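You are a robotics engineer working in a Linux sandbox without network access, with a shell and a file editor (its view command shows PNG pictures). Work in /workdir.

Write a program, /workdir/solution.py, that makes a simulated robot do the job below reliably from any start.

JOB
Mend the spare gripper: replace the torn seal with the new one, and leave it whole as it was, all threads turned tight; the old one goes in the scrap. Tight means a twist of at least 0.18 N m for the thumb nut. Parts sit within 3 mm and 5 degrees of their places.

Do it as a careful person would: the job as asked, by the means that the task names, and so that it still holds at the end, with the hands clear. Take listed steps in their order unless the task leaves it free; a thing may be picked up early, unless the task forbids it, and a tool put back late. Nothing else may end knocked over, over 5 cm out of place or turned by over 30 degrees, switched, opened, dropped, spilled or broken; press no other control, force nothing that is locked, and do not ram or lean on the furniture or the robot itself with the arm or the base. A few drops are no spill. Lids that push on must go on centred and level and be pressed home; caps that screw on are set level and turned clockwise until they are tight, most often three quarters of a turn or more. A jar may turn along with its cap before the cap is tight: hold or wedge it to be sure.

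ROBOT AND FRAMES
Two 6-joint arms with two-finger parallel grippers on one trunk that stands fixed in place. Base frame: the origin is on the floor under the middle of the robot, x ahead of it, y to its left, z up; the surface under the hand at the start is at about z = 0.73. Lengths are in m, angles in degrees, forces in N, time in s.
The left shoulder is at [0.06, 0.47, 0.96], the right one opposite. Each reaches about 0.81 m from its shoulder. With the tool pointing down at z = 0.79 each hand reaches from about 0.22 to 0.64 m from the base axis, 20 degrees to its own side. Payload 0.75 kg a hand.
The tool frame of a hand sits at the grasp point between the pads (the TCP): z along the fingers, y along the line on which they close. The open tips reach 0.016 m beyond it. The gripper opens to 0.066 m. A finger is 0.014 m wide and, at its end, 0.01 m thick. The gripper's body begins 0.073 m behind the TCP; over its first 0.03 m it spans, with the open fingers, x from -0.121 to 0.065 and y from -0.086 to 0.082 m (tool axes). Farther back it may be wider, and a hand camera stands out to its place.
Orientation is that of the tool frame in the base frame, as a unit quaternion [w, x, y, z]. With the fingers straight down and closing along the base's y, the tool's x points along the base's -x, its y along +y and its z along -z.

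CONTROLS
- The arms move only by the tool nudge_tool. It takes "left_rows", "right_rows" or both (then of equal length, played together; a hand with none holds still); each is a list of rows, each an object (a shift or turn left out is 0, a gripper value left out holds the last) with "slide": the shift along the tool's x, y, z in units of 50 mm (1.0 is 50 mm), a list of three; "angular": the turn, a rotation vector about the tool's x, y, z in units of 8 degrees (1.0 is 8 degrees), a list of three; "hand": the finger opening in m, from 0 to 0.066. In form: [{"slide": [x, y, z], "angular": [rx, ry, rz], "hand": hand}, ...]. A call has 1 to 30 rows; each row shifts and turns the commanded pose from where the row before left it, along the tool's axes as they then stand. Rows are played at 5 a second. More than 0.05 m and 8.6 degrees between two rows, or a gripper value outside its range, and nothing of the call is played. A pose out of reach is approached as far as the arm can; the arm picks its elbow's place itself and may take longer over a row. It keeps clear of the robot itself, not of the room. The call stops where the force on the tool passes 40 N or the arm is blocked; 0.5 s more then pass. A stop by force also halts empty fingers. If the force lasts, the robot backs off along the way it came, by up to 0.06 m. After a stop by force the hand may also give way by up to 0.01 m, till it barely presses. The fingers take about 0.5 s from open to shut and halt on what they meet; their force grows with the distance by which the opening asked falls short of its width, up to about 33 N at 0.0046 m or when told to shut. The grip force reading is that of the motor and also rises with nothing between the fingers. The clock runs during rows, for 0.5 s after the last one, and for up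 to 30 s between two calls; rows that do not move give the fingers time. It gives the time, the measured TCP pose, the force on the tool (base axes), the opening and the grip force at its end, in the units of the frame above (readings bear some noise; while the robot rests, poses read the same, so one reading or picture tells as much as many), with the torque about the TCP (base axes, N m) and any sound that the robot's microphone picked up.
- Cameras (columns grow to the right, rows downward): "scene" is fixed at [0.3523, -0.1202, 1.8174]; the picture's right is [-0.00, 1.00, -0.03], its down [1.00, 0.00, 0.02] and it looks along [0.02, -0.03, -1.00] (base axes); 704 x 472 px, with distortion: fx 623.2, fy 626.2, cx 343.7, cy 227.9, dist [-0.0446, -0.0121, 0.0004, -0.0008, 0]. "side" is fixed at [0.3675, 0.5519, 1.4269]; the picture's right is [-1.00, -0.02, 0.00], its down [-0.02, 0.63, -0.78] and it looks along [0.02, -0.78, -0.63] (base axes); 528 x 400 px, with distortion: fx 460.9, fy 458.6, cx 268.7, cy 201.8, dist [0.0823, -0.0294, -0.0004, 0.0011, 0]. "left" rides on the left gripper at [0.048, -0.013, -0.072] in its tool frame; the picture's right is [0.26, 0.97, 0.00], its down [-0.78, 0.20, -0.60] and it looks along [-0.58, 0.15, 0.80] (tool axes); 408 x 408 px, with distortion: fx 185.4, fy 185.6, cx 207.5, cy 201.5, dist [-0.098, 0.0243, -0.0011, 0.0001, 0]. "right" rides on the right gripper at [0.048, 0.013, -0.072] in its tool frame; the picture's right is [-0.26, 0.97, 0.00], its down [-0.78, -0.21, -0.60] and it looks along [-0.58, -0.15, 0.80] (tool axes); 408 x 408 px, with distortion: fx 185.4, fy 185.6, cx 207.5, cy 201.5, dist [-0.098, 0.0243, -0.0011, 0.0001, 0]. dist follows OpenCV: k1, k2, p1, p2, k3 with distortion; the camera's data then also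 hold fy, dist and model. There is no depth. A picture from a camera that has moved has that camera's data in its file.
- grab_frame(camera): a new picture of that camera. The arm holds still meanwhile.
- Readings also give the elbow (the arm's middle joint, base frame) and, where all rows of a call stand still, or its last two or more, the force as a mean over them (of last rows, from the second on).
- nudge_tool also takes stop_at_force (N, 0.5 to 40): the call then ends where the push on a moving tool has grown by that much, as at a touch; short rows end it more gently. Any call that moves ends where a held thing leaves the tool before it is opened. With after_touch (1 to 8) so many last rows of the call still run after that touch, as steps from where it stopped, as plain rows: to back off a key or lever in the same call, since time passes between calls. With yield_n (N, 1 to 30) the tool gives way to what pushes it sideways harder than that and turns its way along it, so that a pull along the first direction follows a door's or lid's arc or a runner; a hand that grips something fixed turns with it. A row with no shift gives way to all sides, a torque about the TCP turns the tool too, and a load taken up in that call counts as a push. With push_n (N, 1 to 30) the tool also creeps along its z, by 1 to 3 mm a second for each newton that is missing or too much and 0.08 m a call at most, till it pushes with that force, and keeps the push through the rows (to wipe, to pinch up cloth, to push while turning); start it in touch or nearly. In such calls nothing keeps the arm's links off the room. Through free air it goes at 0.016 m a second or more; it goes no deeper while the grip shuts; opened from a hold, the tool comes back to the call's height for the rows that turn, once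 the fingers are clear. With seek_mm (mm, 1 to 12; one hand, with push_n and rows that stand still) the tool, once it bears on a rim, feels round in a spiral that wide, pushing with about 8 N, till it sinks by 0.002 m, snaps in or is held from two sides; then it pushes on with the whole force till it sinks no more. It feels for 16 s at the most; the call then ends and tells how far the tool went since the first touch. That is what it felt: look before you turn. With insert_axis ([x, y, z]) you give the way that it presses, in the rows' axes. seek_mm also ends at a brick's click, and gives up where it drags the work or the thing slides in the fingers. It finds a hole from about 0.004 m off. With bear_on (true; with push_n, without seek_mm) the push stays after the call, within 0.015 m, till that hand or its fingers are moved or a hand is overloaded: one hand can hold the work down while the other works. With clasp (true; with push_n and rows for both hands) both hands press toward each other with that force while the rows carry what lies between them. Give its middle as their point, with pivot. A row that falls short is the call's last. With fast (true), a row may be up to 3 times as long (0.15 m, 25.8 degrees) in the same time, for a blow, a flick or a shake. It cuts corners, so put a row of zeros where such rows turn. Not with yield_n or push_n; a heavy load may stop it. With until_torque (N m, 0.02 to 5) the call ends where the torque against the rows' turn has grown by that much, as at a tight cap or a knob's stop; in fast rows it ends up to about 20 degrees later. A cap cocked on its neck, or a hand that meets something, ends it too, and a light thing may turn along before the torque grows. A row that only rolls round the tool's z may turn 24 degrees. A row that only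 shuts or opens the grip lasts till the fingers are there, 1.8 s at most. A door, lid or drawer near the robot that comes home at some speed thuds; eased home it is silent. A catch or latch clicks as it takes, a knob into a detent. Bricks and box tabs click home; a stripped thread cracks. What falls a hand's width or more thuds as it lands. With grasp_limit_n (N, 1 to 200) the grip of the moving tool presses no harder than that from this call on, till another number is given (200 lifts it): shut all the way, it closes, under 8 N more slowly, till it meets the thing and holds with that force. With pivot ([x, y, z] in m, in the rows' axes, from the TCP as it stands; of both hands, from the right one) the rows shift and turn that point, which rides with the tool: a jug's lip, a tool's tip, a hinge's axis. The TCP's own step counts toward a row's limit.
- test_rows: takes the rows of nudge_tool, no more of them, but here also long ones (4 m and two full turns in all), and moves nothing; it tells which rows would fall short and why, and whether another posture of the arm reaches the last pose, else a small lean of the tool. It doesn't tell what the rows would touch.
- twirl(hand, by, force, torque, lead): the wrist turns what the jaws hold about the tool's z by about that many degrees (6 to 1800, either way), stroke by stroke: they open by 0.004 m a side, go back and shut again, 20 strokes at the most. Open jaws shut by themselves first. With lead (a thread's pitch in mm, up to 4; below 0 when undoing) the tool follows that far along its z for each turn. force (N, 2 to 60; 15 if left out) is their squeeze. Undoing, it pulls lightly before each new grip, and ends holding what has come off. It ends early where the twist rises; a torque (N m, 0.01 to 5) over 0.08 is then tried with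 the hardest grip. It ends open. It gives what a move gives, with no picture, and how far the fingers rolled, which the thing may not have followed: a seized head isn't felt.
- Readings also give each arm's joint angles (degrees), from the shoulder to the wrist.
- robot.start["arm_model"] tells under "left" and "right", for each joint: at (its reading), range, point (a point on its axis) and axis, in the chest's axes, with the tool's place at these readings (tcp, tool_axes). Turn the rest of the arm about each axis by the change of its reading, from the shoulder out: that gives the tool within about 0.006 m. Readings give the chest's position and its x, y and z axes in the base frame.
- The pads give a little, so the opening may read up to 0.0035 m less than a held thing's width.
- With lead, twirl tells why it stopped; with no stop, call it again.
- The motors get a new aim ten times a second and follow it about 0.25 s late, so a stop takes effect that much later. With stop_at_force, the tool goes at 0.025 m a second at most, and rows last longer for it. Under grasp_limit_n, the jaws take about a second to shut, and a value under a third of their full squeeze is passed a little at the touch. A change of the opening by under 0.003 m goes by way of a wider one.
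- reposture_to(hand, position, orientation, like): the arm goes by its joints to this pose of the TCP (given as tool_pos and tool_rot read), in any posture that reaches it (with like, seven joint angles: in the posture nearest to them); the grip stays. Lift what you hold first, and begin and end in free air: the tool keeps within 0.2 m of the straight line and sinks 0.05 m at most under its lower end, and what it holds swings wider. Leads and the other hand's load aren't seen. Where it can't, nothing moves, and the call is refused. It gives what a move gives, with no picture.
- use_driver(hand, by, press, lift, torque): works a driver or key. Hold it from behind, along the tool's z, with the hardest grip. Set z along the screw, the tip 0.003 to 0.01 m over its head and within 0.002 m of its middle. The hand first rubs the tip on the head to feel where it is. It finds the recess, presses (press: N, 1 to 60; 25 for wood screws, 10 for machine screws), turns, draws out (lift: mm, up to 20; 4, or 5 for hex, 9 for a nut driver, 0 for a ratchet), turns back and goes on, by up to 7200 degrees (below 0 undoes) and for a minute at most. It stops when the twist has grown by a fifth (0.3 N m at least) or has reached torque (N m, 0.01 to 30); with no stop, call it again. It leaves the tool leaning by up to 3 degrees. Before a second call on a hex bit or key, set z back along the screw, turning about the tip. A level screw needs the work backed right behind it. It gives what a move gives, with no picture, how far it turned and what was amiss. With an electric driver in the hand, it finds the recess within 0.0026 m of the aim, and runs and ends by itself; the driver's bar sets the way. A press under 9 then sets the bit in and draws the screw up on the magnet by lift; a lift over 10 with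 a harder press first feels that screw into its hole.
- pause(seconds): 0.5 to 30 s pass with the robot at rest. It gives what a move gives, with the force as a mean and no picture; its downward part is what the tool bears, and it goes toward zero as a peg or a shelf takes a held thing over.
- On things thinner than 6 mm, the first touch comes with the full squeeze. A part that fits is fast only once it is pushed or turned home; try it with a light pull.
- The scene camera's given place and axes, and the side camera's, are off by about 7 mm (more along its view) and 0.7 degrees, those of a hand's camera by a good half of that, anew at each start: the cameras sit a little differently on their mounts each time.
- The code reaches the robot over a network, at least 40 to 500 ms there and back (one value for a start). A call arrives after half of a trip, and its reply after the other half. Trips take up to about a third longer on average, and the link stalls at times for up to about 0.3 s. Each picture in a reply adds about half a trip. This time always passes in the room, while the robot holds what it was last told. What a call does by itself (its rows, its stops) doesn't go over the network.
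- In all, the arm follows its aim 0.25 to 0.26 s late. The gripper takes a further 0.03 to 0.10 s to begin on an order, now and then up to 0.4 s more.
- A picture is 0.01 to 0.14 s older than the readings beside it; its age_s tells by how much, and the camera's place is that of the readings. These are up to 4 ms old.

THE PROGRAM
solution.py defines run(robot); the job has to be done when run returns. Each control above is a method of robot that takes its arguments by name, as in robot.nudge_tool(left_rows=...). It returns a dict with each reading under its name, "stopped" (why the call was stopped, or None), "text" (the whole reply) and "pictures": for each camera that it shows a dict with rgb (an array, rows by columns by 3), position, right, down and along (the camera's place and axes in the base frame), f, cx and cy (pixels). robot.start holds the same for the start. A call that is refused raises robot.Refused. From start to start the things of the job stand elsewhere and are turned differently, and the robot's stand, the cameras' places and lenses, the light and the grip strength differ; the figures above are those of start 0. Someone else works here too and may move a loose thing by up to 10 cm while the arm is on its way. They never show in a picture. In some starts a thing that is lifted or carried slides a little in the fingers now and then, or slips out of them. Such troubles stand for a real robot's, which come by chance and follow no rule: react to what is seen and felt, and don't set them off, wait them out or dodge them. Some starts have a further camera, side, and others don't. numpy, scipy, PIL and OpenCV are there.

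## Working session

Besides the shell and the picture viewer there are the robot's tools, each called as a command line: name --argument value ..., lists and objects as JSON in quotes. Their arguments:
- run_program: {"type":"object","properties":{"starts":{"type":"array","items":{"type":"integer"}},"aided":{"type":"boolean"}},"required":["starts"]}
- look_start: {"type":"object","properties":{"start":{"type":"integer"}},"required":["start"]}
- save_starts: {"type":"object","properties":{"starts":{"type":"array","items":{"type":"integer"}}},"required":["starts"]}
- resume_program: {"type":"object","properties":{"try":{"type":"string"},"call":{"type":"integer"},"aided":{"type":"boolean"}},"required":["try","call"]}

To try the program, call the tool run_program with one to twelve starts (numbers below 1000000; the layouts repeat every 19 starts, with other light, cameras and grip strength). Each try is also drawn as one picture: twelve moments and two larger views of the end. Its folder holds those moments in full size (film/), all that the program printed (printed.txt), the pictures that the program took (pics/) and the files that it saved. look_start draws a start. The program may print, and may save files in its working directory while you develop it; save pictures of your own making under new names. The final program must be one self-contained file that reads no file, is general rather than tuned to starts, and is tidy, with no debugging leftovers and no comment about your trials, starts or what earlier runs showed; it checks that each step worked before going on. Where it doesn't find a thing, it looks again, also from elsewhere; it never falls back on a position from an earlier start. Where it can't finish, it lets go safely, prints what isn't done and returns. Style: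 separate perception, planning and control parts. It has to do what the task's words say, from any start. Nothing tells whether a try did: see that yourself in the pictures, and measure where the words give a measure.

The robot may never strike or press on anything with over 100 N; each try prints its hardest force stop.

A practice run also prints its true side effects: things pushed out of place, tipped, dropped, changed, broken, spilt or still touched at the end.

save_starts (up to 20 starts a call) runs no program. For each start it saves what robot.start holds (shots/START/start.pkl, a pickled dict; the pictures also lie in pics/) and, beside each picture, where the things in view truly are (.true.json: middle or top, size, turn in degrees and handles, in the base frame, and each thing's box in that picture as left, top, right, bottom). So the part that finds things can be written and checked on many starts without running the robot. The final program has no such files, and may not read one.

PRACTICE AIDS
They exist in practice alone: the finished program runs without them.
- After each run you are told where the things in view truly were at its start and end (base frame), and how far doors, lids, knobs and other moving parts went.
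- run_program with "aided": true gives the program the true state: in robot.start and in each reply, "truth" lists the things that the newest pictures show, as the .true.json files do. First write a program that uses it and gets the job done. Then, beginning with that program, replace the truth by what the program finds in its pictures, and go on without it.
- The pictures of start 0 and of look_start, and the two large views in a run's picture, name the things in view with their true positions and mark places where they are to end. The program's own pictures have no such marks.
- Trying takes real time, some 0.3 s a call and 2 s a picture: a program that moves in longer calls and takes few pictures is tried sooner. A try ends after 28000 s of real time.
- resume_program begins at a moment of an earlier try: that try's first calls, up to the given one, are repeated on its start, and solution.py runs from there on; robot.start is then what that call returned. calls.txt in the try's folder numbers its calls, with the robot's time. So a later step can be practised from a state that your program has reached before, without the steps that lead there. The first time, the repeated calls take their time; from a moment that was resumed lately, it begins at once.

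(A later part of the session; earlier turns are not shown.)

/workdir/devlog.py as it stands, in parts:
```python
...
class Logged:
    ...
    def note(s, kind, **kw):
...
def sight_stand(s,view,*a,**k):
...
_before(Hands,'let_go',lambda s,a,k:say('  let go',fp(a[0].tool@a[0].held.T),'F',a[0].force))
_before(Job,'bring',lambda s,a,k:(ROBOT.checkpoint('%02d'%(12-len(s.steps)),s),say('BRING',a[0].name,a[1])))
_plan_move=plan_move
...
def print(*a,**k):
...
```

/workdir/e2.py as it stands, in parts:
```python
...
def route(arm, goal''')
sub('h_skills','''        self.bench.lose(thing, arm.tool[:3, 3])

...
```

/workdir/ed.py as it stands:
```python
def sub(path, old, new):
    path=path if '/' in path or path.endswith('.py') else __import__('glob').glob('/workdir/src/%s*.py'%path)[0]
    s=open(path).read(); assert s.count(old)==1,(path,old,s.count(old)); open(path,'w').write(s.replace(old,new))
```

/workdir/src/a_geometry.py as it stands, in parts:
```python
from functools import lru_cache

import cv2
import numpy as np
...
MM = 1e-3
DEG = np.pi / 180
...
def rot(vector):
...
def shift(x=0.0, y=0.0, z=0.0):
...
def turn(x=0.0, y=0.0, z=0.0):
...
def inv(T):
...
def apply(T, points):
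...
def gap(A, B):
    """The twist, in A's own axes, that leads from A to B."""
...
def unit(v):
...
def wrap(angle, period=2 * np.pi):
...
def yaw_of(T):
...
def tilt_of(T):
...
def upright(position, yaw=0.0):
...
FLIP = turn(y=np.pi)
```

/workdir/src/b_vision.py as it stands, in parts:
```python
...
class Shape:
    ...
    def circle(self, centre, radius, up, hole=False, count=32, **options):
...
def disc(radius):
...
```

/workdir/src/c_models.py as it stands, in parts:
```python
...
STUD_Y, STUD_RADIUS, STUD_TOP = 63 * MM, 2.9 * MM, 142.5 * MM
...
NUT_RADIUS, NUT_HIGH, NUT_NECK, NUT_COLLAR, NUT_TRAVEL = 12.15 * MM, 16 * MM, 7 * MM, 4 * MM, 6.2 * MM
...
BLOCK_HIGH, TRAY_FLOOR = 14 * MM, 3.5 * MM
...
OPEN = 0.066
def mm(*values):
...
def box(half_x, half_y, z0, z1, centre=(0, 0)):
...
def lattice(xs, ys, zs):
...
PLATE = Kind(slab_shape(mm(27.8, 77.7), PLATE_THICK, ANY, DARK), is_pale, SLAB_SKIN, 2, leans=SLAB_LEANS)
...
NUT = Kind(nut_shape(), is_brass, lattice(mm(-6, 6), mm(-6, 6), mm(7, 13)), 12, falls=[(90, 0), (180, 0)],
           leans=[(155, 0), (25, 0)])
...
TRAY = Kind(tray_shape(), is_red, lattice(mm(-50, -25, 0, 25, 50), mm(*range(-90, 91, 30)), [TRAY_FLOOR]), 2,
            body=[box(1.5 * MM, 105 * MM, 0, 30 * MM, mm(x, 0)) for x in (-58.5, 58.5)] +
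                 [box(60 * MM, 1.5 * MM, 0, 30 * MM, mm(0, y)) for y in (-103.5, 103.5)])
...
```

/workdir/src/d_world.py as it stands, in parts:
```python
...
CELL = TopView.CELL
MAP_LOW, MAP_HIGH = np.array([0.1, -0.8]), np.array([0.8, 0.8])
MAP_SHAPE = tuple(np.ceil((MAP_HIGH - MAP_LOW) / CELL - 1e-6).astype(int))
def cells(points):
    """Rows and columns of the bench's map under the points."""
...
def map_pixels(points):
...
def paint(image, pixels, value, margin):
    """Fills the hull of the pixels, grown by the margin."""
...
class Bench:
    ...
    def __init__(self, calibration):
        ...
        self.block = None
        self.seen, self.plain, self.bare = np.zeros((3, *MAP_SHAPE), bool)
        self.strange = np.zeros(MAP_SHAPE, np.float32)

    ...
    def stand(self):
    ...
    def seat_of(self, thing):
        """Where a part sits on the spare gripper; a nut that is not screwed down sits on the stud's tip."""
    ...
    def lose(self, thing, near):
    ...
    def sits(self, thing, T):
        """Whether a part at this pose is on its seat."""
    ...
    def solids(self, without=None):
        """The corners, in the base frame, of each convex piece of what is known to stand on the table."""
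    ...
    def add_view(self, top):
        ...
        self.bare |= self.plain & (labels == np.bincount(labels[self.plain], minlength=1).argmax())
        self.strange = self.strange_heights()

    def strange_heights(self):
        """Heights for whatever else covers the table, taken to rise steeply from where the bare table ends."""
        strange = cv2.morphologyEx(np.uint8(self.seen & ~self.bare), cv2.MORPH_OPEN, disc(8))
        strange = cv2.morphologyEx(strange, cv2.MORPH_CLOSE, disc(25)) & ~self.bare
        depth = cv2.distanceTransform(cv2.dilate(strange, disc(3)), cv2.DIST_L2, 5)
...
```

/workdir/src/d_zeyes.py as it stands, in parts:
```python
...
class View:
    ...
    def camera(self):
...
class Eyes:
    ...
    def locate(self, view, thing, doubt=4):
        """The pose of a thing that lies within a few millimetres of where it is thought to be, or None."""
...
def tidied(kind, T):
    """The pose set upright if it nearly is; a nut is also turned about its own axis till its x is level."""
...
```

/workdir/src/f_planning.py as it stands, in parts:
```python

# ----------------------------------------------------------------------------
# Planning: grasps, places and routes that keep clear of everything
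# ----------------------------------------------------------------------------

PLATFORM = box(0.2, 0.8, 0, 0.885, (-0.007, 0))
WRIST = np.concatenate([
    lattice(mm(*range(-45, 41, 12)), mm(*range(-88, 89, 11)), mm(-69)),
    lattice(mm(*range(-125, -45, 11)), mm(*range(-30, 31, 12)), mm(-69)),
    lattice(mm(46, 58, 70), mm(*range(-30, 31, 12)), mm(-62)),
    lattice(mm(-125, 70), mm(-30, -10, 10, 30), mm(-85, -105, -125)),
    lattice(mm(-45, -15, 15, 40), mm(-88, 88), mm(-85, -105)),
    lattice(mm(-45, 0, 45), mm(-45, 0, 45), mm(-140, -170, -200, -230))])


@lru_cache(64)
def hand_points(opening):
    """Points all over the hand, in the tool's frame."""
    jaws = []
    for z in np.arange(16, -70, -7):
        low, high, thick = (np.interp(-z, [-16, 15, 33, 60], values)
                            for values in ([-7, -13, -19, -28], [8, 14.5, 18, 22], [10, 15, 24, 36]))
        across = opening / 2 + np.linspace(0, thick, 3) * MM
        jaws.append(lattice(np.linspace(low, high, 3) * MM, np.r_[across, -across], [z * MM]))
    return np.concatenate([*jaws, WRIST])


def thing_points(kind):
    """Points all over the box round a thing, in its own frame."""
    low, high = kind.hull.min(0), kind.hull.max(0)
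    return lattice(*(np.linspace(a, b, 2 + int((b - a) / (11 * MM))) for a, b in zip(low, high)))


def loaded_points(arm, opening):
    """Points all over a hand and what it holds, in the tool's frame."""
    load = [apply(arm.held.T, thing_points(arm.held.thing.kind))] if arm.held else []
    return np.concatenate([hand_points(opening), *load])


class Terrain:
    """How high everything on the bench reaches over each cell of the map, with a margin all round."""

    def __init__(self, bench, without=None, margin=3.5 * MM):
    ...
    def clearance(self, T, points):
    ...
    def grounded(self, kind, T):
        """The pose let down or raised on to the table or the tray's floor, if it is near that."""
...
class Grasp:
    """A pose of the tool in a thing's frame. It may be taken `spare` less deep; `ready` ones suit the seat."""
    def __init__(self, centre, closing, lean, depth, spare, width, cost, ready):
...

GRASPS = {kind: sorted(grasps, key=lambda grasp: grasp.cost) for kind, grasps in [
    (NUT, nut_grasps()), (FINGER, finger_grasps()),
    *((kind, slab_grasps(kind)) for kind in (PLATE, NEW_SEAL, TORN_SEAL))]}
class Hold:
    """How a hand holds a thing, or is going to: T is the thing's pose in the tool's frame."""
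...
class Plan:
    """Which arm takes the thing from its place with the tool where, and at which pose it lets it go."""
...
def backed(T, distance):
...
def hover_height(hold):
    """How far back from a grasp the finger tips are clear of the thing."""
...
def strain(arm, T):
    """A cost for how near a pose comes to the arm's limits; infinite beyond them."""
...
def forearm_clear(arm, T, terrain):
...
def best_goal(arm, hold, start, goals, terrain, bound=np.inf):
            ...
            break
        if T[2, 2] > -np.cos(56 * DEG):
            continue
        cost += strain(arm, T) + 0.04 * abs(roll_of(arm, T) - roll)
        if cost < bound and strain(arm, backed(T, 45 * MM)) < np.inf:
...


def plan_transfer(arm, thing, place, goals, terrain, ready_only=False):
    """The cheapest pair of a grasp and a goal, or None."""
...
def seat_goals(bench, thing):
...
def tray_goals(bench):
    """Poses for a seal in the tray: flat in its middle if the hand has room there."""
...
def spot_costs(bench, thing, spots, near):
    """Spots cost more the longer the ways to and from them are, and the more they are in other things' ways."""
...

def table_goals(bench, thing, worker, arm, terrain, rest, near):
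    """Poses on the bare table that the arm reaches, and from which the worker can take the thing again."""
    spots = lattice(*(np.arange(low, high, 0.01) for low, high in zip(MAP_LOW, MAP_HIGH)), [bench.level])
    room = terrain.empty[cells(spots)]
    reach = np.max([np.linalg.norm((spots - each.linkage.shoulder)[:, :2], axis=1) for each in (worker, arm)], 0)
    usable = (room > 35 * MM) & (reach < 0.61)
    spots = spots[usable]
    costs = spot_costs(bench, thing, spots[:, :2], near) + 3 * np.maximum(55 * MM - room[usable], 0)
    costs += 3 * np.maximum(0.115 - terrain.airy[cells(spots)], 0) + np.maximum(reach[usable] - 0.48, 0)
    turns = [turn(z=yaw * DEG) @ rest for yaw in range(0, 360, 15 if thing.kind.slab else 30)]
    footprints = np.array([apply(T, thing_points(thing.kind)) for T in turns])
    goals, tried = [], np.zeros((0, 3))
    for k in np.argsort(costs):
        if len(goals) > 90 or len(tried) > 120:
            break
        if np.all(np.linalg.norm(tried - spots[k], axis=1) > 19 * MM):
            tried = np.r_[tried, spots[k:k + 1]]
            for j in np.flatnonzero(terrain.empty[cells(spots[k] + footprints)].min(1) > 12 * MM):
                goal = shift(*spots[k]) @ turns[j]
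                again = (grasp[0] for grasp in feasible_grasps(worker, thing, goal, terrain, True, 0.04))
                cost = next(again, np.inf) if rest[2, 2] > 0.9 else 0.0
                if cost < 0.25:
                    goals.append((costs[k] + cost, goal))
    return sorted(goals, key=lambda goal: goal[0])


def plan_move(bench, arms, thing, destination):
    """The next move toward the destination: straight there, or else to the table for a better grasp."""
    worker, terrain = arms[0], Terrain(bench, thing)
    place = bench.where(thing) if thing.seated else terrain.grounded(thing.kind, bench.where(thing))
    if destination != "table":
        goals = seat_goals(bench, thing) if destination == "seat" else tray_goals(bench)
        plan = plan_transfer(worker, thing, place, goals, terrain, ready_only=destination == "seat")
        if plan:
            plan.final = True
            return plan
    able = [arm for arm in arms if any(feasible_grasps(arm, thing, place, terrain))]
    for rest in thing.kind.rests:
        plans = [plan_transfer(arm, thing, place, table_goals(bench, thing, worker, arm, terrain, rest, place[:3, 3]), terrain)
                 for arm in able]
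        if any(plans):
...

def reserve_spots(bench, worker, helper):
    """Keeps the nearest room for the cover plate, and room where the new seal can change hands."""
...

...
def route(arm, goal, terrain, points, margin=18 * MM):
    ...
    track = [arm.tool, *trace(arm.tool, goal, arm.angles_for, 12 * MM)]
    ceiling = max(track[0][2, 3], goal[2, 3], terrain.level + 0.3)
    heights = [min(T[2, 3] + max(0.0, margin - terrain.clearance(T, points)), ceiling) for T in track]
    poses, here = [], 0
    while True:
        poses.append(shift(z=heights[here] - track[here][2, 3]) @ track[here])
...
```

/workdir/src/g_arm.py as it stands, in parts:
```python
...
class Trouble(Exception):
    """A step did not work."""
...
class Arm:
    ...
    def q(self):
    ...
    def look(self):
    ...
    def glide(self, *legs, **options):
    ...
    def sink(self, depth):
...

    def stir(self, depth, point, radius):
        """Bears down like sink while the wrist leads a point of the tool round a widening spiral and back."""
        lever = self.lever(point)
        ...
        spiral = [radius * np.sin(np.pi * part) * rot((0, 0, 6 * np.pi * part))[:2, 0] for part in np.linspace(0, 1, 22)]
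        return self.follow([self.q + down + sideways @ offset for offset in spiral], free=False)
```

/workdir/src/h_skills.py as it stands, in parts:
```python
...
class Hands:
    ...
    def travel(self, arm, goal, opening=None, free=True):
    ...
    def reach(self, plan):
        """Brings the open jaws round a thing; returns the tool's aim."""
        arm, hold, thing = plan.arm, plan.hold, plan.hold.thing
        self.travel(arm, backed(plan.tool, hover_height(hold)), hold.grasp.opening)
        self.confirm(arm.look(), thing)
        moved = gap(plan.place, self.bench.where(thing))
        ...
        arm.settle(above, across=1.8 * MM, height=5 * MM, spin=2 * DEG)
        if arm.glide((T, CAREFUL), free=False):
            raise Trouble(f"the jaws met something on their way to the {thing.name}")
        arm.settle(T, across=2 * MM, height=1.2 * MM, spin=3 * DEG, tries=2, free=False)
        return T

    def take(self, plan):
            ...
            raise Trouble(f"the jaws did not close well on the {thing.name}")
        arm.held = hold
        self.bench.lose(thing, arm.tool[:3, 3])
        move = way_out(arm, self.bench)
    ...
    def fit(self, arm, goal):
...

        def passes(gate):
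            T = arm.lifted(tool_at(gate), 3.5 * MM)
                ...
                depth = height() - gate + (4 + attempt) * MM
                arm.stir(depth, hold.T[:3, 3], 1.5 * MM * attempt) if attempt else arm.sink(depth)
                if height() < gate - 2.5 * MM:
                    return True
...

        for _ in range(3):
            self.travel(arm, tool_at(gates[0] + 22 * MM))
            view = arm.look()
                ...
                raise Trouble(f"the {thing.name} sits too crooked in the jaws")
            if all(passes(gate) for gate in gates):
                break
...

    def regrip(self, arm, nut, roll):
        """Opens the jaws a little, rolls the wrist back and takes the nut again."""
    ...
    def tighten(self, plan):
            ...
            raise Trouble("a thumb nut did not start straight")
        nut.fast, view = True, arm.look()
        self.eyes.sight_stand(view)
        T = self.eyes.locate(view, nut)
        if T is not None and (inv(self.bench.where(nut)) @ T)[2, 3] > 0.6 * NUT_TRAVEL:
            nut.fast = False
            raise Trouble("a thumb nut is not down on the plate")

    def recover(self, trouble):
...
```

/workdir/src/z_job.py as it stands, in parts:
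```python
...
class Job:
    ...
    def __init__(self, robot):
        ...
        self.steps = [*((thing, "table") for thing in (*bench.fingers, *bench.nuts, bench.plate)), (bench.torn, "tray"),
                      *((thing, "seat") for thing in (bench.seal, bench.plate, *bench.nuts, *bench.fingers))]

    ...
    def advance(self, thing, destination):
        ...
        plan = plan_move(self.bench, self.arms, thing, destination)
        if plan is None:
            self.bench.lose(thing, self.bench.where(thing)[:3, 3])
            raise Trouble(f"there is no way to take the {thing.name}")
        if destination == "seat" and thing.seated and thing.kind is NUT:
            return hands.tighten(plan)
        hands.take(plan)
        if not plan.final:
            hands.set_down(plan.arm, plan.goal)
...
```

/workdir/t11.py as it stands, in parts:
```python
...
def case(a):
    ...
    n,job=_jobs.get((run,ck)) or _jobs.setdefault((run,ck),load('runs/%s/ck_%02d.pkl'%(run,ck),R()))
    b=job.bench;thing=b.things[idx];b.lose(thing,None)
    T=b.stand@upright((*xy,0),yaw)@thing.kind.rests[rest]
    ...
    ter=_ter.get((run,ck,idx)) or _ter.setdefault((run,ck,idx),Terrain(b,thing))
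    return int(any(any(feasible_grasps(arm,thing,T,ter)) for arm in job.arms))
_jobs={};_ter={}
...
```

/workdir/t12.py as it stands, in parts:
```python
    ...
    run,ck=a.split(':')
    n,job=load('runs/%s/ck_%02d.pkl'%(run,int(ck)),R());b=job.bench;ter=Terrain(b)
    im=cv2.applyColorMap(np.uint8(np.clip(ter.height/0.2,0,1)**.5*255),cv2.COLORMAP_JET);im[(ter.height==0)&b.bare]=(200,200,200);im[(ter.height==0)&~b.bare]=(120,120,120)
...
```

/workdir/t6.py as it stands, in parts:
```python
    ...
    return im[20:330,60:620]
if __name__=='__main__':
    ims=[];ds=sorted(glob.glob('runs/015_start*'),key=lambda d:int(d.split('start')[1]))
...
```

```bash
cd /workdir; cat > e3.py <<'E'
from ed import sub
# --- seat test, supports
sub('d_world','''        off = inv(self.stand @ thing.seat) @ T
        askew = wrap(yaw_of(off), 2 * np.pi / thing.kind.symmetry) * (thing.kind is not NUT)
        return (np.linalg.norm(off[:2, 3]) < 4 * MM and abs(off[2, 3]) < (16 if thing.kind is NUT else 4) * MM and
                max(tilt_of(off), abs(askew)) * thing.kind.radius < 3.5 * MM)
''','''        off, kind = inv(self.stand @ self.seat_of(thing)) @ T, thing.kind
        miss = min(np.linalg.norm(apply(off @ alike, kind.hull) - kind.hull, axis=1).max() for alike in kind.alike)
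        return miss < (5 if kind.slab else 8) * MM

    def ground(self, point, without):
        """The level of whatever lies next under a point."""
        tray = [] if self.tray.loose is None else [apply(self.where(self.tray), TRAY_BOTTOM)]
        return max([self.level] + [corners[:, 2].max() for corners in self.solids(without) + tray
                                   if corners[:, 2].max() < point[2] and covers(corners, point)])
''')
sub('d_world','''class Thing:''','''def covers(corners, point):
    """Whether a convex piece, seen from above, covers a point."""
    return cv2.pointPolygonTest(cv2.convexHull(np.float32(corners[:, :2])), tuple(point[:2]), False) >= 0


class Thing:''')
sub('d_world','''        self.loose = self.last_seen = self.spot = None
''','''        self.loose = self.last_seen = self.spot = None
        self.tried = []
''')
sub('c_models','''BLOCK = [''','''TRAY_BOTTOM = box(60 * MM, 105 * MM, 0, TRAY_FLOOR)
BLOCK = [''')
sub('c_models','''mm(7, 13)), 12, falls''','''mm(7, 13)), 24, falls''')
sub('c_models','''STUD_Y, STUD_RADIUS''','''BODY_UNDER = 52.7 * MM
STUD_Y, STUD_RADIUS''')
sub('c_models','''mm(23.5, 74.6), 52.7 * MM,''','''mm(23.5, 74.6), BODY_UNDER,''')
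sub('d_zeyes','''        return tidied(kind, view.camera @ max(fits, key=lambda fit: fit.score).T)
''','''        T = tidied(kind, view.camera @ max(fits, key=lambda fit: fit.score).T)
        return T if kind.slab else self.rested(view, thing, T)

    def rested(self, view, thing, T):
        """A small thing's bearing is seen better than its distance: moves it along the sight on to what it lies on."""
        bench, kind = self.bench, thing.kind
        sight, lowest = apply(T, kind.middle) - view.camera[:3, 3], apply(T, kind.hull)[:, 2].min()
        doubt = (25 if kind is NUT else 10) * MM

        def at(level):
            return shift(*sight * (level - lowest) / sight[2]) @ T if abs(level - lowest) < doubt else T

        moved = at((bench.stand @ bench.seat_of(thing))[2, 3])
        if bench.sits(thing, moved):
            return moved
        moved = T
        for _ in range(2):
            moved = at(bench.ground((*apply(moved, kind.middle)[:2], lowest + doubt / 2), thing))
        return moved
''')
sub('e_kinematics','''80 * DEG - abs(q[3]))''','''110 * DEG - abs(q[3]))''')
# --- terrain
sub('f_planning','''        known = np.zeros(MAP_SHAPE, np.float32)
        if bench.tray.loose is not None:
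            paint(known, map_pixels(apply(bench.where(bench.tray), TRAY.hull)), TRAY_FLOOR, 0)
        for corners in sorted([PLATFORM, *bench.solids(without)], key=lambda corners: corners[:, 2].max()):
            paint(known, map_pixels(corners), corners[:, 2].max() - self.level + 0.75 * margin, margin)
        self.height = np.maximum(bench.strange, known)
''','''        low, raised = np.zeros((2, *MAP_SHAPE), np.float32)
        if bench.tray.loose is not None:
            paint(low, map_pixels(apply(bench.where(bench.tray), TRAY_BOTTOM)), TRAY_FLOOR, 0)
        for corners in sorted([PLATFORM, *bench.solids(without)], key=lambda corners: corners[:, 2].max()):
            paint(raised if corners[:, 2].min() > self.level + BODY_UNDER - MM else low, map_pixels(corners),
                  corners[:, 2].max() - self.level + 0.75 * margin, margin)
        self.floor, self.roof = np.maximum(bench.strange, low), BODY_UNDER - margin
        self.height = np.maximum(self.floor, raised)
''')
sub('f_planning','''        return (points[:, 2] - self.level - self.height[cells(points)]).min()
''','''        return (points[:, 2] - self.level - self.height[cells(points)]).min()

    def room(self, T, points):
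        """Like clearance, but the points may also lie under the spare gripper's body."""
        points = apply(T, points)
        z, where = points[:, 2] - self.level, cells(points)
        return np.maximum(z - self.height[where], np.minimum(z - self.floor[where], self.roof - z)).min()
''')
sub('f_planning','''min(self.height[cells(apply(T, kind.middle))], TRAY_FLOOR)''','''min(self.floor[cells(apply(T, kind.middle))], TRAY_FLOOR)''')
sub('f_planning','''    return [Grasp(mm(0, 0, 10), (1, 0, 0), lean, 9.5 * MM, 7 * MM, 24.5 * MM, 0.1 * (lean != 0), lean == 0)
            for lean in (0, 20, -20, 35, -35, 42, -42, 50, -50, 130, -130, 138, -138, 145, -145)]
''','''    """By the rim, or on one that lies on its side, by the two faces."""
    grasps = [Grasp(mm(0, 0, 10), (1, 0, 0), (0, 0, -1), lean, 9.5 * MM, 7 * MM, 24.5 * MM, lean_cost(lean), lean == 0)
              for lean in LEANS]
    return grasps + [Grasp(mm(0, 0, 8), (0, 0, side), (1, 0, 0), 0, 8 * MM, 6 * MM, NUT_HIGH, 0.45, False)
                     for side in (1, -1)]
''')
sub('f_planning','''        for lean in (0, 20, -20, 35, -35, 42, -42, 50, -50):
            cost = 0.1 * (lean != 0) + 0.25 * (side > 0) * (lean == 0)
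            grasps.append(Grasp(mm(0, -3, 42), (side, 0, 0), lean, 8 * MM, 7 * MM, 19.5 * MM, cost, lean == 0))
            for closing, width in (((side, 0, 0), 25.5 * MM), ((0, side, 0), 24 * MM)):
                grasps.append(Grasp(mm(0, 0, 18), closing, lean, 5 * MM, 6 * MM, width, 0.4, False))
''','''        for lean in LEANS:
            flat, edge = (side, 0, 0), (0, side, 0)
            holds = [(mm(0, -3, 42), flat, 8, 19.5, 0.25 * (side > 0) * (lean == 0)), (mm(0, -6, 62), flat, 6, 19.5, 0.3),
                     (mm(0, 0, 18), flat, 5, 25.5, 0.3), (mm(0, 0, 18), edge, 5, 24, 0.3), (mm(0, -4, 44), edge, 5, 16, 0.4)]
            grasps += [Grasp(centre, closing, (0, 0, -1), lean, depth * MM, 6.5 * MM, width * MM, cost + lean_cost(lean),
                             lean == 0 and depth == 8) for centre, closing, depth, width, cost in holds]
''')
sub('f_planning','''    def __init__(self, centre, closing, lean, depth, spare, width, cost, ready):
        approach = rot(np.array(closing) * lean * DEG) @ (0, 0, -1)
''','''    def __init__(self, centre, closing, approach, lean, depth, spare, width, cost, ready):
        approach = rot(np.array(closing) * lean * DEG) @ approach
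''')
sub('f_planning','''(side, 0, 0), lean, depth, depth + thick''','''(side, 0, 0), (0, 0, -1), lean, depth, depth + thick''')
sub('f_planning','''def slab_grasps(kind):''','''LEANS = [0, 180] + [way * lean for lean in (12, 20, 28, 35, 42, 50, 58, 66, 78, 90, 102, 114, 122, 130, 138, 145, 152, 166)
                    for way in (1, -1)]


def lean_cost(lean):
    """Askew grasps cost more, and most of all those that cannot stand a thing upright or tip an upturned one over."""
    return 0.08 * (lean != 0) + 0.001 * min(abs(lean), 50) + 0.15 * (50 < abs(lean) < 130 or abs(lean) > 145)


def slab_grasps(kind):''')
sub('f_planning','''            points = hand_points(grasp.opening)
            short = max(0.0, 0.5 * MM - terrain.clearance(T, points)) / -T[2, 2]
            T = backed(T, short)
            if short <= grasp.spare and forearm_clear(arm, T, terrain) and all(
                    terrain.clearance(backed(T, back), points) > 0 for back in mm(0, 20, 40)):
                yield cost + 16 * short, T, Hold(thing, grasp, inv(T) @ place @ alike)
''','''            T = backed(T, short)
            hold = Hold(thing, grasp, inv(T) @ place @ alike)
            if (all(terrain.room(backed(T, back), points) > 0 for back in mm(0, 15, 30)) and
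                    terrain.clearance(backed(T, hover_height(hold)), points) > 0 and forearm_clear(arm, T, terrain)):
                repeats = sum(np.linalg.norm(gap(T, other)[3:]) < 25 * DEG for other in thing.tried)
                yield cost + 16 * short + 0.15 * repeats, T, hold
''')
sub('f_planning','''            if T[2, 2] > -np.cos(56 * DEG) or abs(T[2, 1]) > np.sin(40 * DEG) or (ready_only and not grasp.ready):
                continue
            cost = grasp.cost + max(strain(arm, T), strain(arm, backed(T, 45 * MM)))
''','''            if T[2, 2] > -np.cos(56 * DEG) or abs(T[2, 1]) > np.sin(40 * DEG):
                continue
            points = hand_points(grasp.opening)
            short = max(0.0, 0.5 * MM - terrain.room(T, points)) / -T[2, 2]
            if short > grasp.spare:
                continue
            cost = grasp.cost + max(strain(arm, T), strain(arm, backed(T, 45 * MM)))
''')
sub('f_planning','''def feasible_grasps(arm, thing, place, terrain, ready_only=False, bound=np.inf):
    """The grasps that this arm can make on a thing at this place, as (cost, tool pose, hold), cheapest first."""
    for grasp in GRASPS[thing.kind]:
        if grasp.cost > bound:
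            return
''','''def grasps_for(kind, rest=None, ready=False):
    """The grasps with which a thing can be laid down in a rest, or those that are ready for its seat."""
    return [grasp for grasp in GRASPS[kind]
            if (grasp.ready or not ready) and (rest is None or kind is NUT and abs(rest[2, 2]) < 0.5 and
                                               abs(grasp.T[2, 2]) < np.sin(56 * DEG) or (rest @ grasp.T)[2, 2] < -np.cos(56 * DEG))]


def feasible_grasps(arm, thing, place, terrain, grasps):
    """Those of the grasps that this arm can make on a thing at this place, as (cost, tool pose, hold)."""
    for grasp in grasps:
''')
sub('f_planning','''def plan_transfer(arm, thing, place, goals, terrain, ready_only=False):''','''def plan_transfer(arm, thing, place, goals, terrain, grasps):''')
sub('f_planning','''feasible_grasps(arm, thing, place, terrain, ready_only) if goals''','''feasible_grasps(arm, thing, place, terrain, grasps) if goals''')
E
python3 e3.py; grep -n "feasible_grasps\|plan_transfer" src/*.py | cut -c1-170; sed -i 's/feasible_grasps(arm,thing,T,ter))/feasible_grasps(arm,thing,T,ter,GRASPS[thing.kind]))/; s/b=job.bench;thing=b.things\[idx\]/b=job.bench;thing=b.things[idx];thing.tried=[]/' t11.py;  OMP_NUM_THREADS=1 python3 t11.py 021_start10,022_start13 nut,nutside,fing1,fing3,plate
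```

```text
src/f_planning.py:173:def feasible_grasps(arm, thing, place, terrain, grasps):
src/f_planning.py:215:def plan_transfer(arm, thing, place, goals, terrain, grasps):
src/f_planning.py:218:    for cost, T, hold in feasible_grasps(arm, thing, place, terrain, grasps) if goals else ():
src/f_planning.py:283:                again = (grasp[0] for grasp in feasible_grasps(worker, thing, goal, terrain, True, 0.04))
src/f_planning.py:296:        plan = plan_transfer(worker, thing, place, goals, terrain, ready_only=destination == "seat")
src/f_planning.py:300:    able = [arm for arm in arms if any(feasible_grasps(arm, thing, place, terrain))]
src/f_planning.py:302:        plans = [plan_transfer(arm, thing, place, table_goals(bench, thing, worker, arm, terrain, rest, place[:3, 3]), terrain)
021_start10 nut all 0.42 near 0.38 23s
021_start10 nutside all 0.24 near 0.14 16s
021_start10 fing1 all 0.17 near 0.12 9s
021_start10 fing3 all 0.26 near 0.24 9s
021_start10 plate all 0.24 near 0.23 12s
022_start13 nut all 0.52 near 0.41 24s
022_start13 nutside all 0.34 near 0.21 15s
022_start13 fing1 all 0.36 near 0.29 8s
022_start13 fing3 all 0.38 near 0.32 8s
022_start13 plate all 0.47 near 0.37 9s
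```

View /workdir/tmp/m.png

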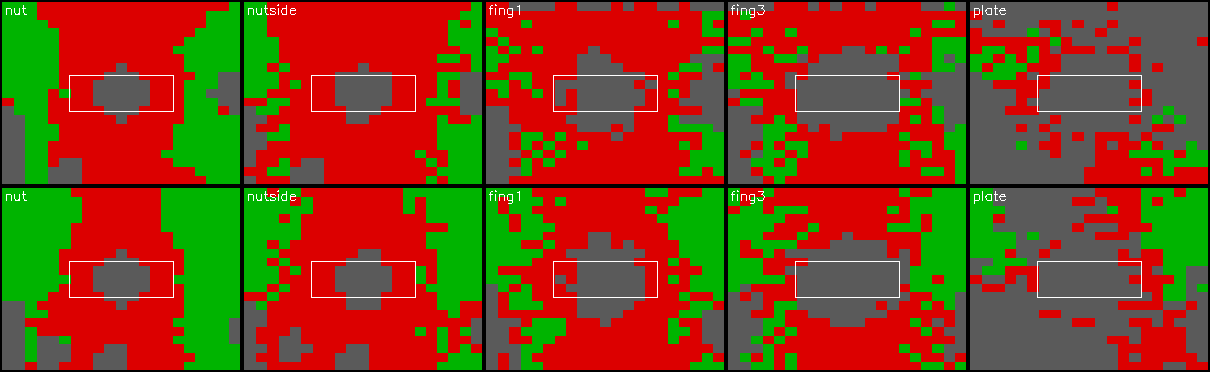

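```bash
cd /workdir; cat > e4.py <<'E'
from ed import sub
import re
s=open('src/f_planning.py').read()
a=s.index('LEANS = [0, 180]');b=s.index('GRASPS = {kind')
s=s[:a]+'''DOWN = (0, 0, -1)
LEANS = (0, 12, 20, 28, 35, 42, 50, 58, 66, 78, 90, 102, 114, 122, 130, 138, 145, 152, 166, 180)


def lean_cost(lean):
    """Askew grasps cost more, and most of all those that cannot stand a thing upright or tip an upturned one over."""
    return 0.08 * (lean > 0) + 0.001 * min(lean, 50) + 0.15 * (50 < lean < 130 or lean > 145)


def slab_grasps(kind):
    width, thick = np.ptp(kind.hull, axis=0)[[0, 2]]
    return [Grasp(mm(0, along, 0), (side, 0, 0), DOWN, lean, depth, depth + thick - 5 * MM, width,
                  0.004 * abs(along) + 0.005 * abs(lean) - 8 * depth, abs(along) <= 20 and abs(lean) <= 20)
            for along in (0, 10, -10, 20, -20, 35, -35, 50, -50, 64, -64) for lean in range(-50, 51, 10)
            for depth in (mm(3.5) if kind is PLATE else mm(3.5, 9)) for side in (1, -1)]


def nut_grasps():
    """By the rim or, on one that lies on its side, by the two faces."""
    rim = [Grasp(mm(0, 0, 10), (side, 0, 0), DOWN, -side * lean, 9.5 * MM, 7 * MM, 24.5 * MM, lean_cost(lean), lean == 0)
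           for lean in LEANS for side in (1, -1) if lean or side > 0]
    return rim + [Grasp(mm(0, 0, 8), (0, 0, side), (0, -1, 0), 0, 8 * MM, 6 * MM, NUT_HIGH, 0.45, False)
                  for side in (1, -1)]


def finger_grasps():
    """By the blade or the socket, across the finger's width or its thickness."""
    grasps = []
    for side in (1, -1):
        wide, thin = (side, 0, 0), (0, side, 0)
        for lean in [way * lean for lean in LEANS for way in (1, -1) if lean or way > 0]:
            best = mm(0, -3, 42), wide, 8, 19.5, 0.25 * (side > 0 and lean == 0), lean == 0
            for centre, closing, depth, width, cost, ready in (
                    best, (mm(0, -6, 62), wide, 6, 19.5, 0.3, False), (mm(0, -4, 44), thin, 5, 16, 0.4, False),
                    (mm(0, 0, 18), wide, 5, 25.5, 0.3, False), (mm(0, 0, 18), thin, 5, 24, 0.3, False)):
                grasps.append(Grasp(centre, closing, DOWN, lean, depth * MM, 6.5 * MM, width * MM,
                                    cost + lean_cost(abs(lean)), ready))
    return grasps


'''+s[b:]
a=s.index('def grasps_for');b=s.index('def feasible_grasps')
s=s[:a]+'''def points_down(T):
    """Whether a pose of the tool is steep enough to work with."""
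    return T[2, 2] < -np.cos(56 * DEG) and abs(T[2, 1]) < np.sin(40 * DEG)


def grasps_for(kind, rest):
    """The grasps with which a thing can be laid down in that rest."""
    return [grasp for grasp in GRASPS[kind] if points_down(rest @ grasp.T)]


def ready_grasps(kind, bound=np.inf):
    return [grasp for grasp in GRASPS[kind] if grasp.ready and grasp.cost <= bound]


'''+s[b:]
a=s.index('def table_goals');b=s.index('def reserve_spots')
s=s[:a]+'''def table_goals(bench, thing, worker, arm, terrain, rest, near):
    """Poses on the bare table that the arm reaches, and from which the worker can take the thing on."""
    kind, roomy = thing.kind, Terrain(bench, thing, 10 * MM)
    onward = ready_grasps(kind, 0.04) if rest[2, 2] > 0.9 else grasps_for(kind, kind.rests[int(rest[2, 2] < -0.9)])
    spots = lattice(*(np.arange(low, high, 0.01) for low, high in zip(MAP_LOW, MAP_HIGH)), [bench.level])
    reach = np.max([np.linalg.norm((spots - each.linkage.shoulder)[:, :2], axis=1) for each in (worker, arm)], 0)
    usable = (terrain.empty[cells(spots)] > (35 if kind.slab else 25) * MM) & (reach < 0.6)
    spots, reach = spots[usable], reach[usable]
    costs = spot_costs(bench, thing, spots[:, :2], near) + np.maximum(reach - 0.48, 0) + 6 * np.maximum(reach - 0.54, 0)
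    costs += 3 * np.maximum(55 * MM - terrain.empty[cells(spots)], 0) + 3 * np.maximum(0.115 - terrain.airy[cells(spots)], 0)
    turns = [turn(z=yaw * DEG) @ rest for yaw in range(0, 360, 15 if kind.slab else 30)]
    footprints = np.array([apply(T, thing_points(kind)) for T in turns])
    goals, tried = [], np.zeros((0, 3))
    for k in np.argsort(costs):
        if sum(cost < costs[k] + 0.1 for cost, _ in goals) > 90 or len(tried) > 120:
            break
        if np.all(np.linalg.norm(tried - spots[k], axis=1) > 19 * MM):
            tried = np.r_[tried, spots[k:k + 1]]
            for j in np.flatnonzero(terrain.empty[cells(spots[k] + footprints)].min(1) > 12 * MM):
                goal = shift(*spots[k]) @ turns[j]
                again = (extra + cost for ground, extra in ((roomy, 0), (terrain, 0.3))
                         for cost, _, _ in feasible_grasps(worker, thing, goal, ground, onward) if cost < 0.45)
                goals += [(costs[k] + cost, goal) for cost in islice(again, 1)]
    return sorted(goals, key=lambda goal: goal[0])


def plan_move(bench, arms, thing, destination):
    """The next move toward the destination: straight there, or else to the table for a better grasp."""
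    worker, kind, terrain = arms[0], thing.kind, Terrain(bench, thing)
    place = bench.where(thing) if thing.seated else terrain.grounded(kind, bench.where(thing))
    if destination != "table":
        goals, grasps = ((seat_goals(bench, thing), ready_grasps(kind)) if destination == "seat" else
                         (tray_goals(bench), GRASPS[kind]))
        plan = plan_transfer(worker, thing, place, goals, terrain, grasps)
        if plan:
            plan.final = True
            return plan
    for rest in kind.rests:
        grasps, plans = grasps_for(kind, rest), []
        for arm in arms:
            if any(feasible_grasps(arm, thing, place, terrain, grasps)):
                goals = table_goals(bench, thing, worker, arm, terrain, rest, place[:3, 3])
                plans.append(plan_transfer(arm, thing, place, goals, terrain, grasps))
        if any(plans):
            return min(filter(None, plans), key=lambda plan: plan.cost)
    return None


'''+s[b:]
open('src/f_planning.py','w').write(s)
sub('f_planning','''            if T[2, 2] > -np.cos(56 * DEG) or abs(T[2, 1]) > np.sin(40 * DEG):
                continue
            points = hand''','''            if not points_down(T):
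                continue
            points = hand''')
sub('f_planning','''        if T[2, 2] > -np.cos(56 * DEG):
            continue
        cost += strain''','''        if not points_down(T):
            continue
        cost += strain''')
sub('f_planning','''    ceiling = max(track[0][2, 3], goal[2, 3], terrain.level + 0.3)
    heights = [min(T[2, 3] + max(0.0, margin - terrain.clearance(T, points)), ceiling) for T in track]
''','''    heights = [min(T[2, 3] + max(0.0, margin - terrain.clearance(T, points)),
                   max(track[0][2, 3], goal[2, 3], terrain.level + 0.27 - (points @ T[2, :3]).min())) for T in track]
''')
sub('a_geometry','from functools import lru_cache\n','from functools import lru_cache\nfrom itertools import islice, product\n')
open('src/f_rake.py','w').write('''

# ----------------------------------------------------------------------------
# Planning: sweeping a thing out of a nook that the hand does not fit into
# ----------------------------------------------------------------------------

def openness(arms, point, terrain):
    """The share of the ways round in which a hand could stand upright on the table at a point."""
    poses = [upright((*point[:2], terrain.level + 25 * MM), yaw * DEG) @ FLIP for yaw in range(0, 360, 30)]
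    return np.mean([terrain.clearance(T, hand_points(OPEN)) > 0 and min(strain(arm, T) for arm in arms) < 0.06
                    for T in poses])


def pushes(bench, arms, thing, terrain):
    """The straight ways over which a thing can slide, as (direction, length), those that end most in the open first."""
    points, tight = apply(bench.where(thing), thing_points(thing.kind)), Terrain(bench, thing, 0.0)
    middle, base = points.mean(0), points[:, 2].min() - bench.level

    def snags(move):
        return np.sum((tight.floor[cells(points + move)] > base + 3 * MM) | ~bench.inland[cells(points + move)])

    found = []
    for angle in np.arange(0, 360, 15) * DEG:
        way = rot((0, 0, angle))[:, 0]
        for length in np.arange(0.01, 0.25, 0.01):
            if snags(length * way) > snags(0):
                break
            if length > 0.025:
                end = middle + length * way
                out = min(np.linalg.norm((end - bench.stand[:3, 3])[:2]), 0.15)
                found.append((np.sqrt(openness(arms, end, terrain)) + 3 * out - 1.2 * length, way, length))
    return [entry[1:] for entry in sorted(found, key=lambda entry: -entry[0])]


def rake_grasps(kind):
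    """Grasps on a slab's end that let it reach far beyond the finger tips, the farthest first."""
    def beyond(grasp):
        return apply(inv(grasp.T), kind.hull)[:, 2].max()

    return sorted((grasp for grasp in GRASPS[kind] if beyond(grasp) > 70 * MM), key=lambda grasp: -beyond(grasp))


def rake_stroke(arm, hold, points, way, length, before, after):
    """The tool's poses for one stroke that pushes the points along: over its start, start, end and over its end."""
    blade, back = thing_points(hold.thing.kind), inv(hold.T)
    load = np.r_[hand_points(hold.grasp.width), apply(hold.T, blade)]
    hanging = turn(x=-np.pi / 2 * np.sign(-back[1, 3]))
    frame = upright((*points.mean(0)[:2], after.level), np.arctan2(way[1], way[0]) - np.pi / 2)
    points = apply(inv(frame), points)
    for aside, tilt, flip in product(mm(0, 9, -9, 18, -18), (20, -20, 35, -35, 5, -5, 50, -50), (0, np.pi)):
        slab = turn(x=tilt * DEG) @ turn(z=flip) @ hanging
        edge = apply(slab, blade)
        edge = edge[edge[:, 2] < edge[:, 2].min() + 14 * MM]
        offset = shift(aside - edge[:, 0].mean(), points[:, 1].min() - 9 * MM - edge[:, 1].max(), 3 * MM - edge[:, 2].min())
        start = frame @ offset @ slab @ back
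        if not points_down(start) or after.room(start, load) < -9 * MM:
            continue
        stroke = [shift(*way * part) @ start for part in np.linspace(0, length + 9 * MM, 8)]
        rise = max(0.0, -min(after.room(T, load) for T in stroke), -before.room(start, load))
        up = (start @ hold.T)[:3, 1] * np.sign((start @ hold.T)[2, 1])
        start, end = shift(z=rise) @ start, shift(z=rise) @ stroke[-1]
        poses = [shift(*45 * MM * up) @ start, start, end, shift(*45 * MM * up - 8 * MM * way) @ end]
        if (rise < min(points[:, 2].max(), 22 * MM) - 8 * MM and max(strain(arm, T) for T in poses) < 0.1 and
                before.clearance(poses[0], load) > 0 and after.clearance(poses[3], load) > 0 and
                before.room(start, load) > -0.5 * MM and all(forearm_clear(arm, T, before) for T in poses[1:3])):
            return poses
    return None


def plan_sweep(bench, arms, thing):
    """How to take a loose seal or plate as a rake, and the stroke that it then makes; or None."""
    before, after, rakes = Terrain(bench), Terrain(bench, thing), []
    for slab, arm in product((bench.torn, bench.plate, bench.seal), arms):
        if slab is not thing and slab.loose is not None:
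            terrain = Terrain(bench, slab)
            place = terrain.grounded(slab.kind, bench.where(slab))
            grasps = feasible_grasps(arm, slab, place, terrain, rake_grasps(slab.kind))
            rakes += [Plan(arm, hold, place, T, place, cost) for cost, T, hold in islice(grasps, 2)]
    points = apply(bench.where(thing), thing_points(thing.kind))
    for (way, length), plan in product(pushes(bench, arms, thing, after)[:150], rakes):
        stroke = rake_stroke(plan.arm, plan.hold, points, way, length, before, after)
        if stroke:
            return plan, stroke
    return None
''')
sub('d_world','''        self.strange = self.strange_heights()
''','''        self.strange = self.strange_heights()
        inland = np.zeros(MAP_SHAPE, np.uint8)
        if self.bare.any():
            paint(inland, np.argwhere(self.bare)[::7, ::-1], 1, 0)
        self.inland = cv2.erode(inland, disc(15 * MM / CELL)) > 0
''')
sub('d_world','self.seen, self.plain, self.bare = np.zeros((3,','self.seen, self.plain, self.bare, self.inland = np.zeros((4,')
sub('h_skills','''    def regrip(self''','''    def sweep_out(self, thing, plan, stroke):
        """Takes a slab by its end, sweeps a thing into the open with it and lays it back."""
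        arm, (over, start, end, away) = plan.arm, stroke
        self.take(plan)
        self.travel(arm, over)
        arm.glide((start, GENTLE), free=False)
        tip = max(apply(plan.hold.T, thing_points(plan.hold.thing.kind)), key=lambda point: point[2])
        arm.settle(start, tip, across=3 * MM, height=2 * MM, spin=3 * DEG, tries=2, free=False)
        self.bench.lose(thing, self.bench.where(thing)[:3, 3] + end[:3, 3] - start[:3, 3])
        if arm.glide((end, GENTLE), free=False) or arm.glide((away, CAREFUL), free=False):
            raise Trouble(f"the {thing.name} cannot be swept that way")
        self.set_down(arm, plan.goal)

    def regrip(self''')
sub('h_skills','''        arm, hold, thing = plan.arm, plan.hold, plan.hold.thing
        self.travel(arm, backed(plan.tool''','''        arm, hold, thing = plan.arm, plan.hold, plan.hold.thing
        thing.tried.append(plan.tool)
        self.travel(arm, backed(plan.tool''')
sub('h_skills','''        if arm.glide((T, CAREFUL), free=False):
            raise Trouble(f"the jaws met something on their way to the {thing.name}")
        arm.settle(T, across=2 * MM, height=1.2 * MM, spin=3 * DEG, tries=2, free=False)
''','''        stopped = arm.glide((T, CAREFUL), free=False)
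        if not stopped:
            arm.settle(T, across=2 * MM, height=1.2 * MM, spin=3 * DEG, tries=2, free=False)
        if stopped or gap(arm.tool, T)[2] > 6.5 * MM:
            raise Trouble(f"the jaws met something on their way to the {thing.name}")
''')
sub('h_skills','''        arm.held = hold
        self.bench.lose''','''        arm.held, thing.tried = hold, []
        self.bench.lose''')
sub('h_skills','''        nut.fast, view = True, arm.look()
        self.eyes.sight_stand(view)
        T = self.eyes.locate(view, nut)
        if T is not None and (inv(self.bench.where(nut)) @ T)[2, 3] > 0.6 * NUT_TRAVEL:
            nut.fast = False
            raise Trouble("a thumb nut is not down on the plate")
''','''        nut.fast = True
        self.eyes.sight_stand(arm.look())
''')
sub('h_skills','''                arm.stir(depth, hold.T[:3, 3], 1.5 * MM * attempt) if attempt else arm.sink(depth)
''','''                miss = apply(tool_at(gate), hold.T[:3, 3]) - apply(arm.tool, hold.T[:3, 3])
                arm.stir(depth, hold.T[:3, 3], miss[:2], radii[attempt]) if attempt else arm.sink(depth)
''')
sub('h_skills','''        def passes(gate):''','''        def passes(gate, radii):''')
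sub('h_skills','''        for _ in range(3):
            self.travel(arm, tool_at(gates''','''        for radii in (mm(0, 1.5, 3), mm(0, 3, 4.5), mm(0, 3, 6)):
            self.travel(arm, tool_at(gates''')
sub('h_skills','all(passes(gate) for','all(passes(gate, radii) for')
sub('g_arm','''    def stir(self, depth, point, radius):
        """Bears down like sink while the wrist leads a point of the tool round a widening spiral and back."""''','''    def stir(self, depth, point, centre, radius):
        """Bears down like sink while the wrist leads a point of the tool in a spiral round a centre nearby."""''')
sub('g_arm','sideways @ offset for','sideways @ (centre + offset) for')
sub('z_job','''        if plan is None:
            self.bench.lose(thing, self.bench.where(thing)[:3, 3])
            raise Trouble(f"there is no way to take the {thing.name}")
''','''        if plan is None:
            sweep = plan_sweep(self.bench, self.arms, thing)
            if sweep:
                return hands.sweep_out(thing, *sweep)
            self.bench.lose(thing, self.bench.where(thing)[:3, 3])
            raise Trouble(f"there is no way to take the {thing.name}")
''')
sub('z_job','''*bench.nuts, *bench.fingers))]''','''*bench.nuts, *bench.fingers)),
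                      (bench.torn, "tray")]''')
E
python3 e4.py; sed -i "s/'%02d'%(12-len(s.steps))/'%02d'%(13-len(s.steps))/" devlog.py
cat > t14.py <<'E'
"""coverage incl. raking"""
from dev import *
import sys,time
from multiprocessing import Pool
class R: Refused=Exception
def upgrade(job):
    b=job.bench
    for t in b.things: t.__dict__.setdefault('tried',[])
    if not hasattr(b,'inland'):
        inland = np.zeros(MAP_SHAPE, np.uint8);paint(inland, np.argwhere(b.bare)[::7, ::-1], 1, 0);b.inland = cv2.erode(inland, disc(15 * MM / CELL)) > 0
    return job
def collides(b,thing,T):
    pts=apply(T,thing.kind.hull if thing.kind is NUT else thing_points(thing.kind))
    if pts[:,0].mean()<.225: return True
    for c in b.solids(thing)+[PLATFORM]:
        eq=ConvexHull(c).equations
        if ((pts@eq[:,:3].T+eq[:,3]).max(1)<-.2*MM).any(): return True
    return b.strange[cells(pts)].max()>.03
def case(a):
    run,ck,idx,rest,xy,yaw=a
    job=upgrade(load('runs/%s/ck_%02d.pkl'%(run,ck),R())[1])
    b=job.bench;thing=b.things[idx];b.lose(thing,None)
    T=b.stand@upright((*xy,0),yaw)@thing.kind.rests[rest]
    if collides(b,thing,T):
        T=shift(z=5.5*MM)@T
        if collides(b,thing,T): return -1,0
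    ter=Terrain(b,thing);t=time.time()
    for k in range(3):
        b.note(thing,T)
        if any(any(feasible_grasps(arm,thing,T,ter,GRASPS[thing.kind])) for arm in job.arms): return k+1,time.time()-t
        sw=plan_sweep(b,job.arms,thing) if k<2 else None
        if not sw: return 0 if k==0 else 4,time.time()-t
        d=sw[1][2][:3,3]-sw[1][1][:3,3];T=shift(*(d-unit(d)*9*MM))@T
        T=shift(z=b.ground(apply(T,thing.kind.middle),thing)-apply(T,thing.kind.hull)[:,2].min())@T
SET={'nut':(8,2,0),'nutside':(8,2,1),'nutflip':(8,2,2),'fing1':(11,1,1),'fing3':(11,1,3),'fing4':(11,1,4),'plate':(7,4,0),'seal':(6,6,0),'torn':(5,5,0)}
if __name__=='__main__':
  runs=sys.argv[1].split(',');names=sys.argv[2].split(',');N=int(sys.argv[3]);rows=[]
  with Pool(2) as p:
    for run in runs:
      ims=[]
      for nm in names:
        rng=np.random.default_rng(0);ck,idx,rest=SET[nm]
        cs=[(run,ck,idx,rest,(rng.normal(0,.055),rng.uniform(-.13,.13)),rng.uniform(0,6.28)) for _ in range(N)]
        r,t=np.array(p.map(case,cs,1)).T;r=r.astype(int)
        print(run,nm,'direct %d one %d two %d | none %d stuck %d'%tuple((r==k).sum() for k in(1,2,3,0,4)),'max %.0fs'%t.max(),flush=True)
        job=load('runs/%s/ck_%02d.pkl'%(run,ck),R())[1];b=job.bench;ter=Terrain(b,b.things[idx])
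        im=np.repeat(np.uint8(230-np.clip(ter.height/0.2,0,1)**.4*200)[...,None],3,2)
        for c,k in zip(cs,r):
            if k>=0: cv2.circle(im,tuple(map(int,map_pixels(apply(b.stand,[(*c[4],0)]))[0])),3,[(0,0,255),(0,170,0),(255,120,0),(255,0,255),(0,160,255)][k],-1)
        im=im[35:265,130:470].copy();cv2.putText(im,run[4:]+' '+nm,(2,12),0,.45,(255,255,255));ims.append(np.pad(im,((2,2),(2,2),(0,0))))
      rows.append(np.hstack(ims))
  cv2.imwrite('tmp/m.png',np.vstack(rows))
E
time OMP_NUM_THREADS=1 python3 t14.py 021_start10,022_start13 nut,fing1,plate 40
```

```text
021_start10 nut direct 12 one 14 two 1 | none 7 stuck 1 max 21s
021_start10 fing1 direct 2 one 12 two 4 | none 6 stuck 3 max 15s
021_start10 plate direct 2 one 3 two 4 | none 1 stuck 2 max 26s
022_start13 nut direct 14 one 0 two 0 | none 20 stuck 0 max 1s
022_start13 fing1 direct 5 one 0 two 0 | none 24 stuck 0 max 1s
022_start13 plate direct 5 one 0 two 0 | none 8 stuck 0 max 1s
real	3m59.456s
user	6m49.571s
sys	0m5.629s
```

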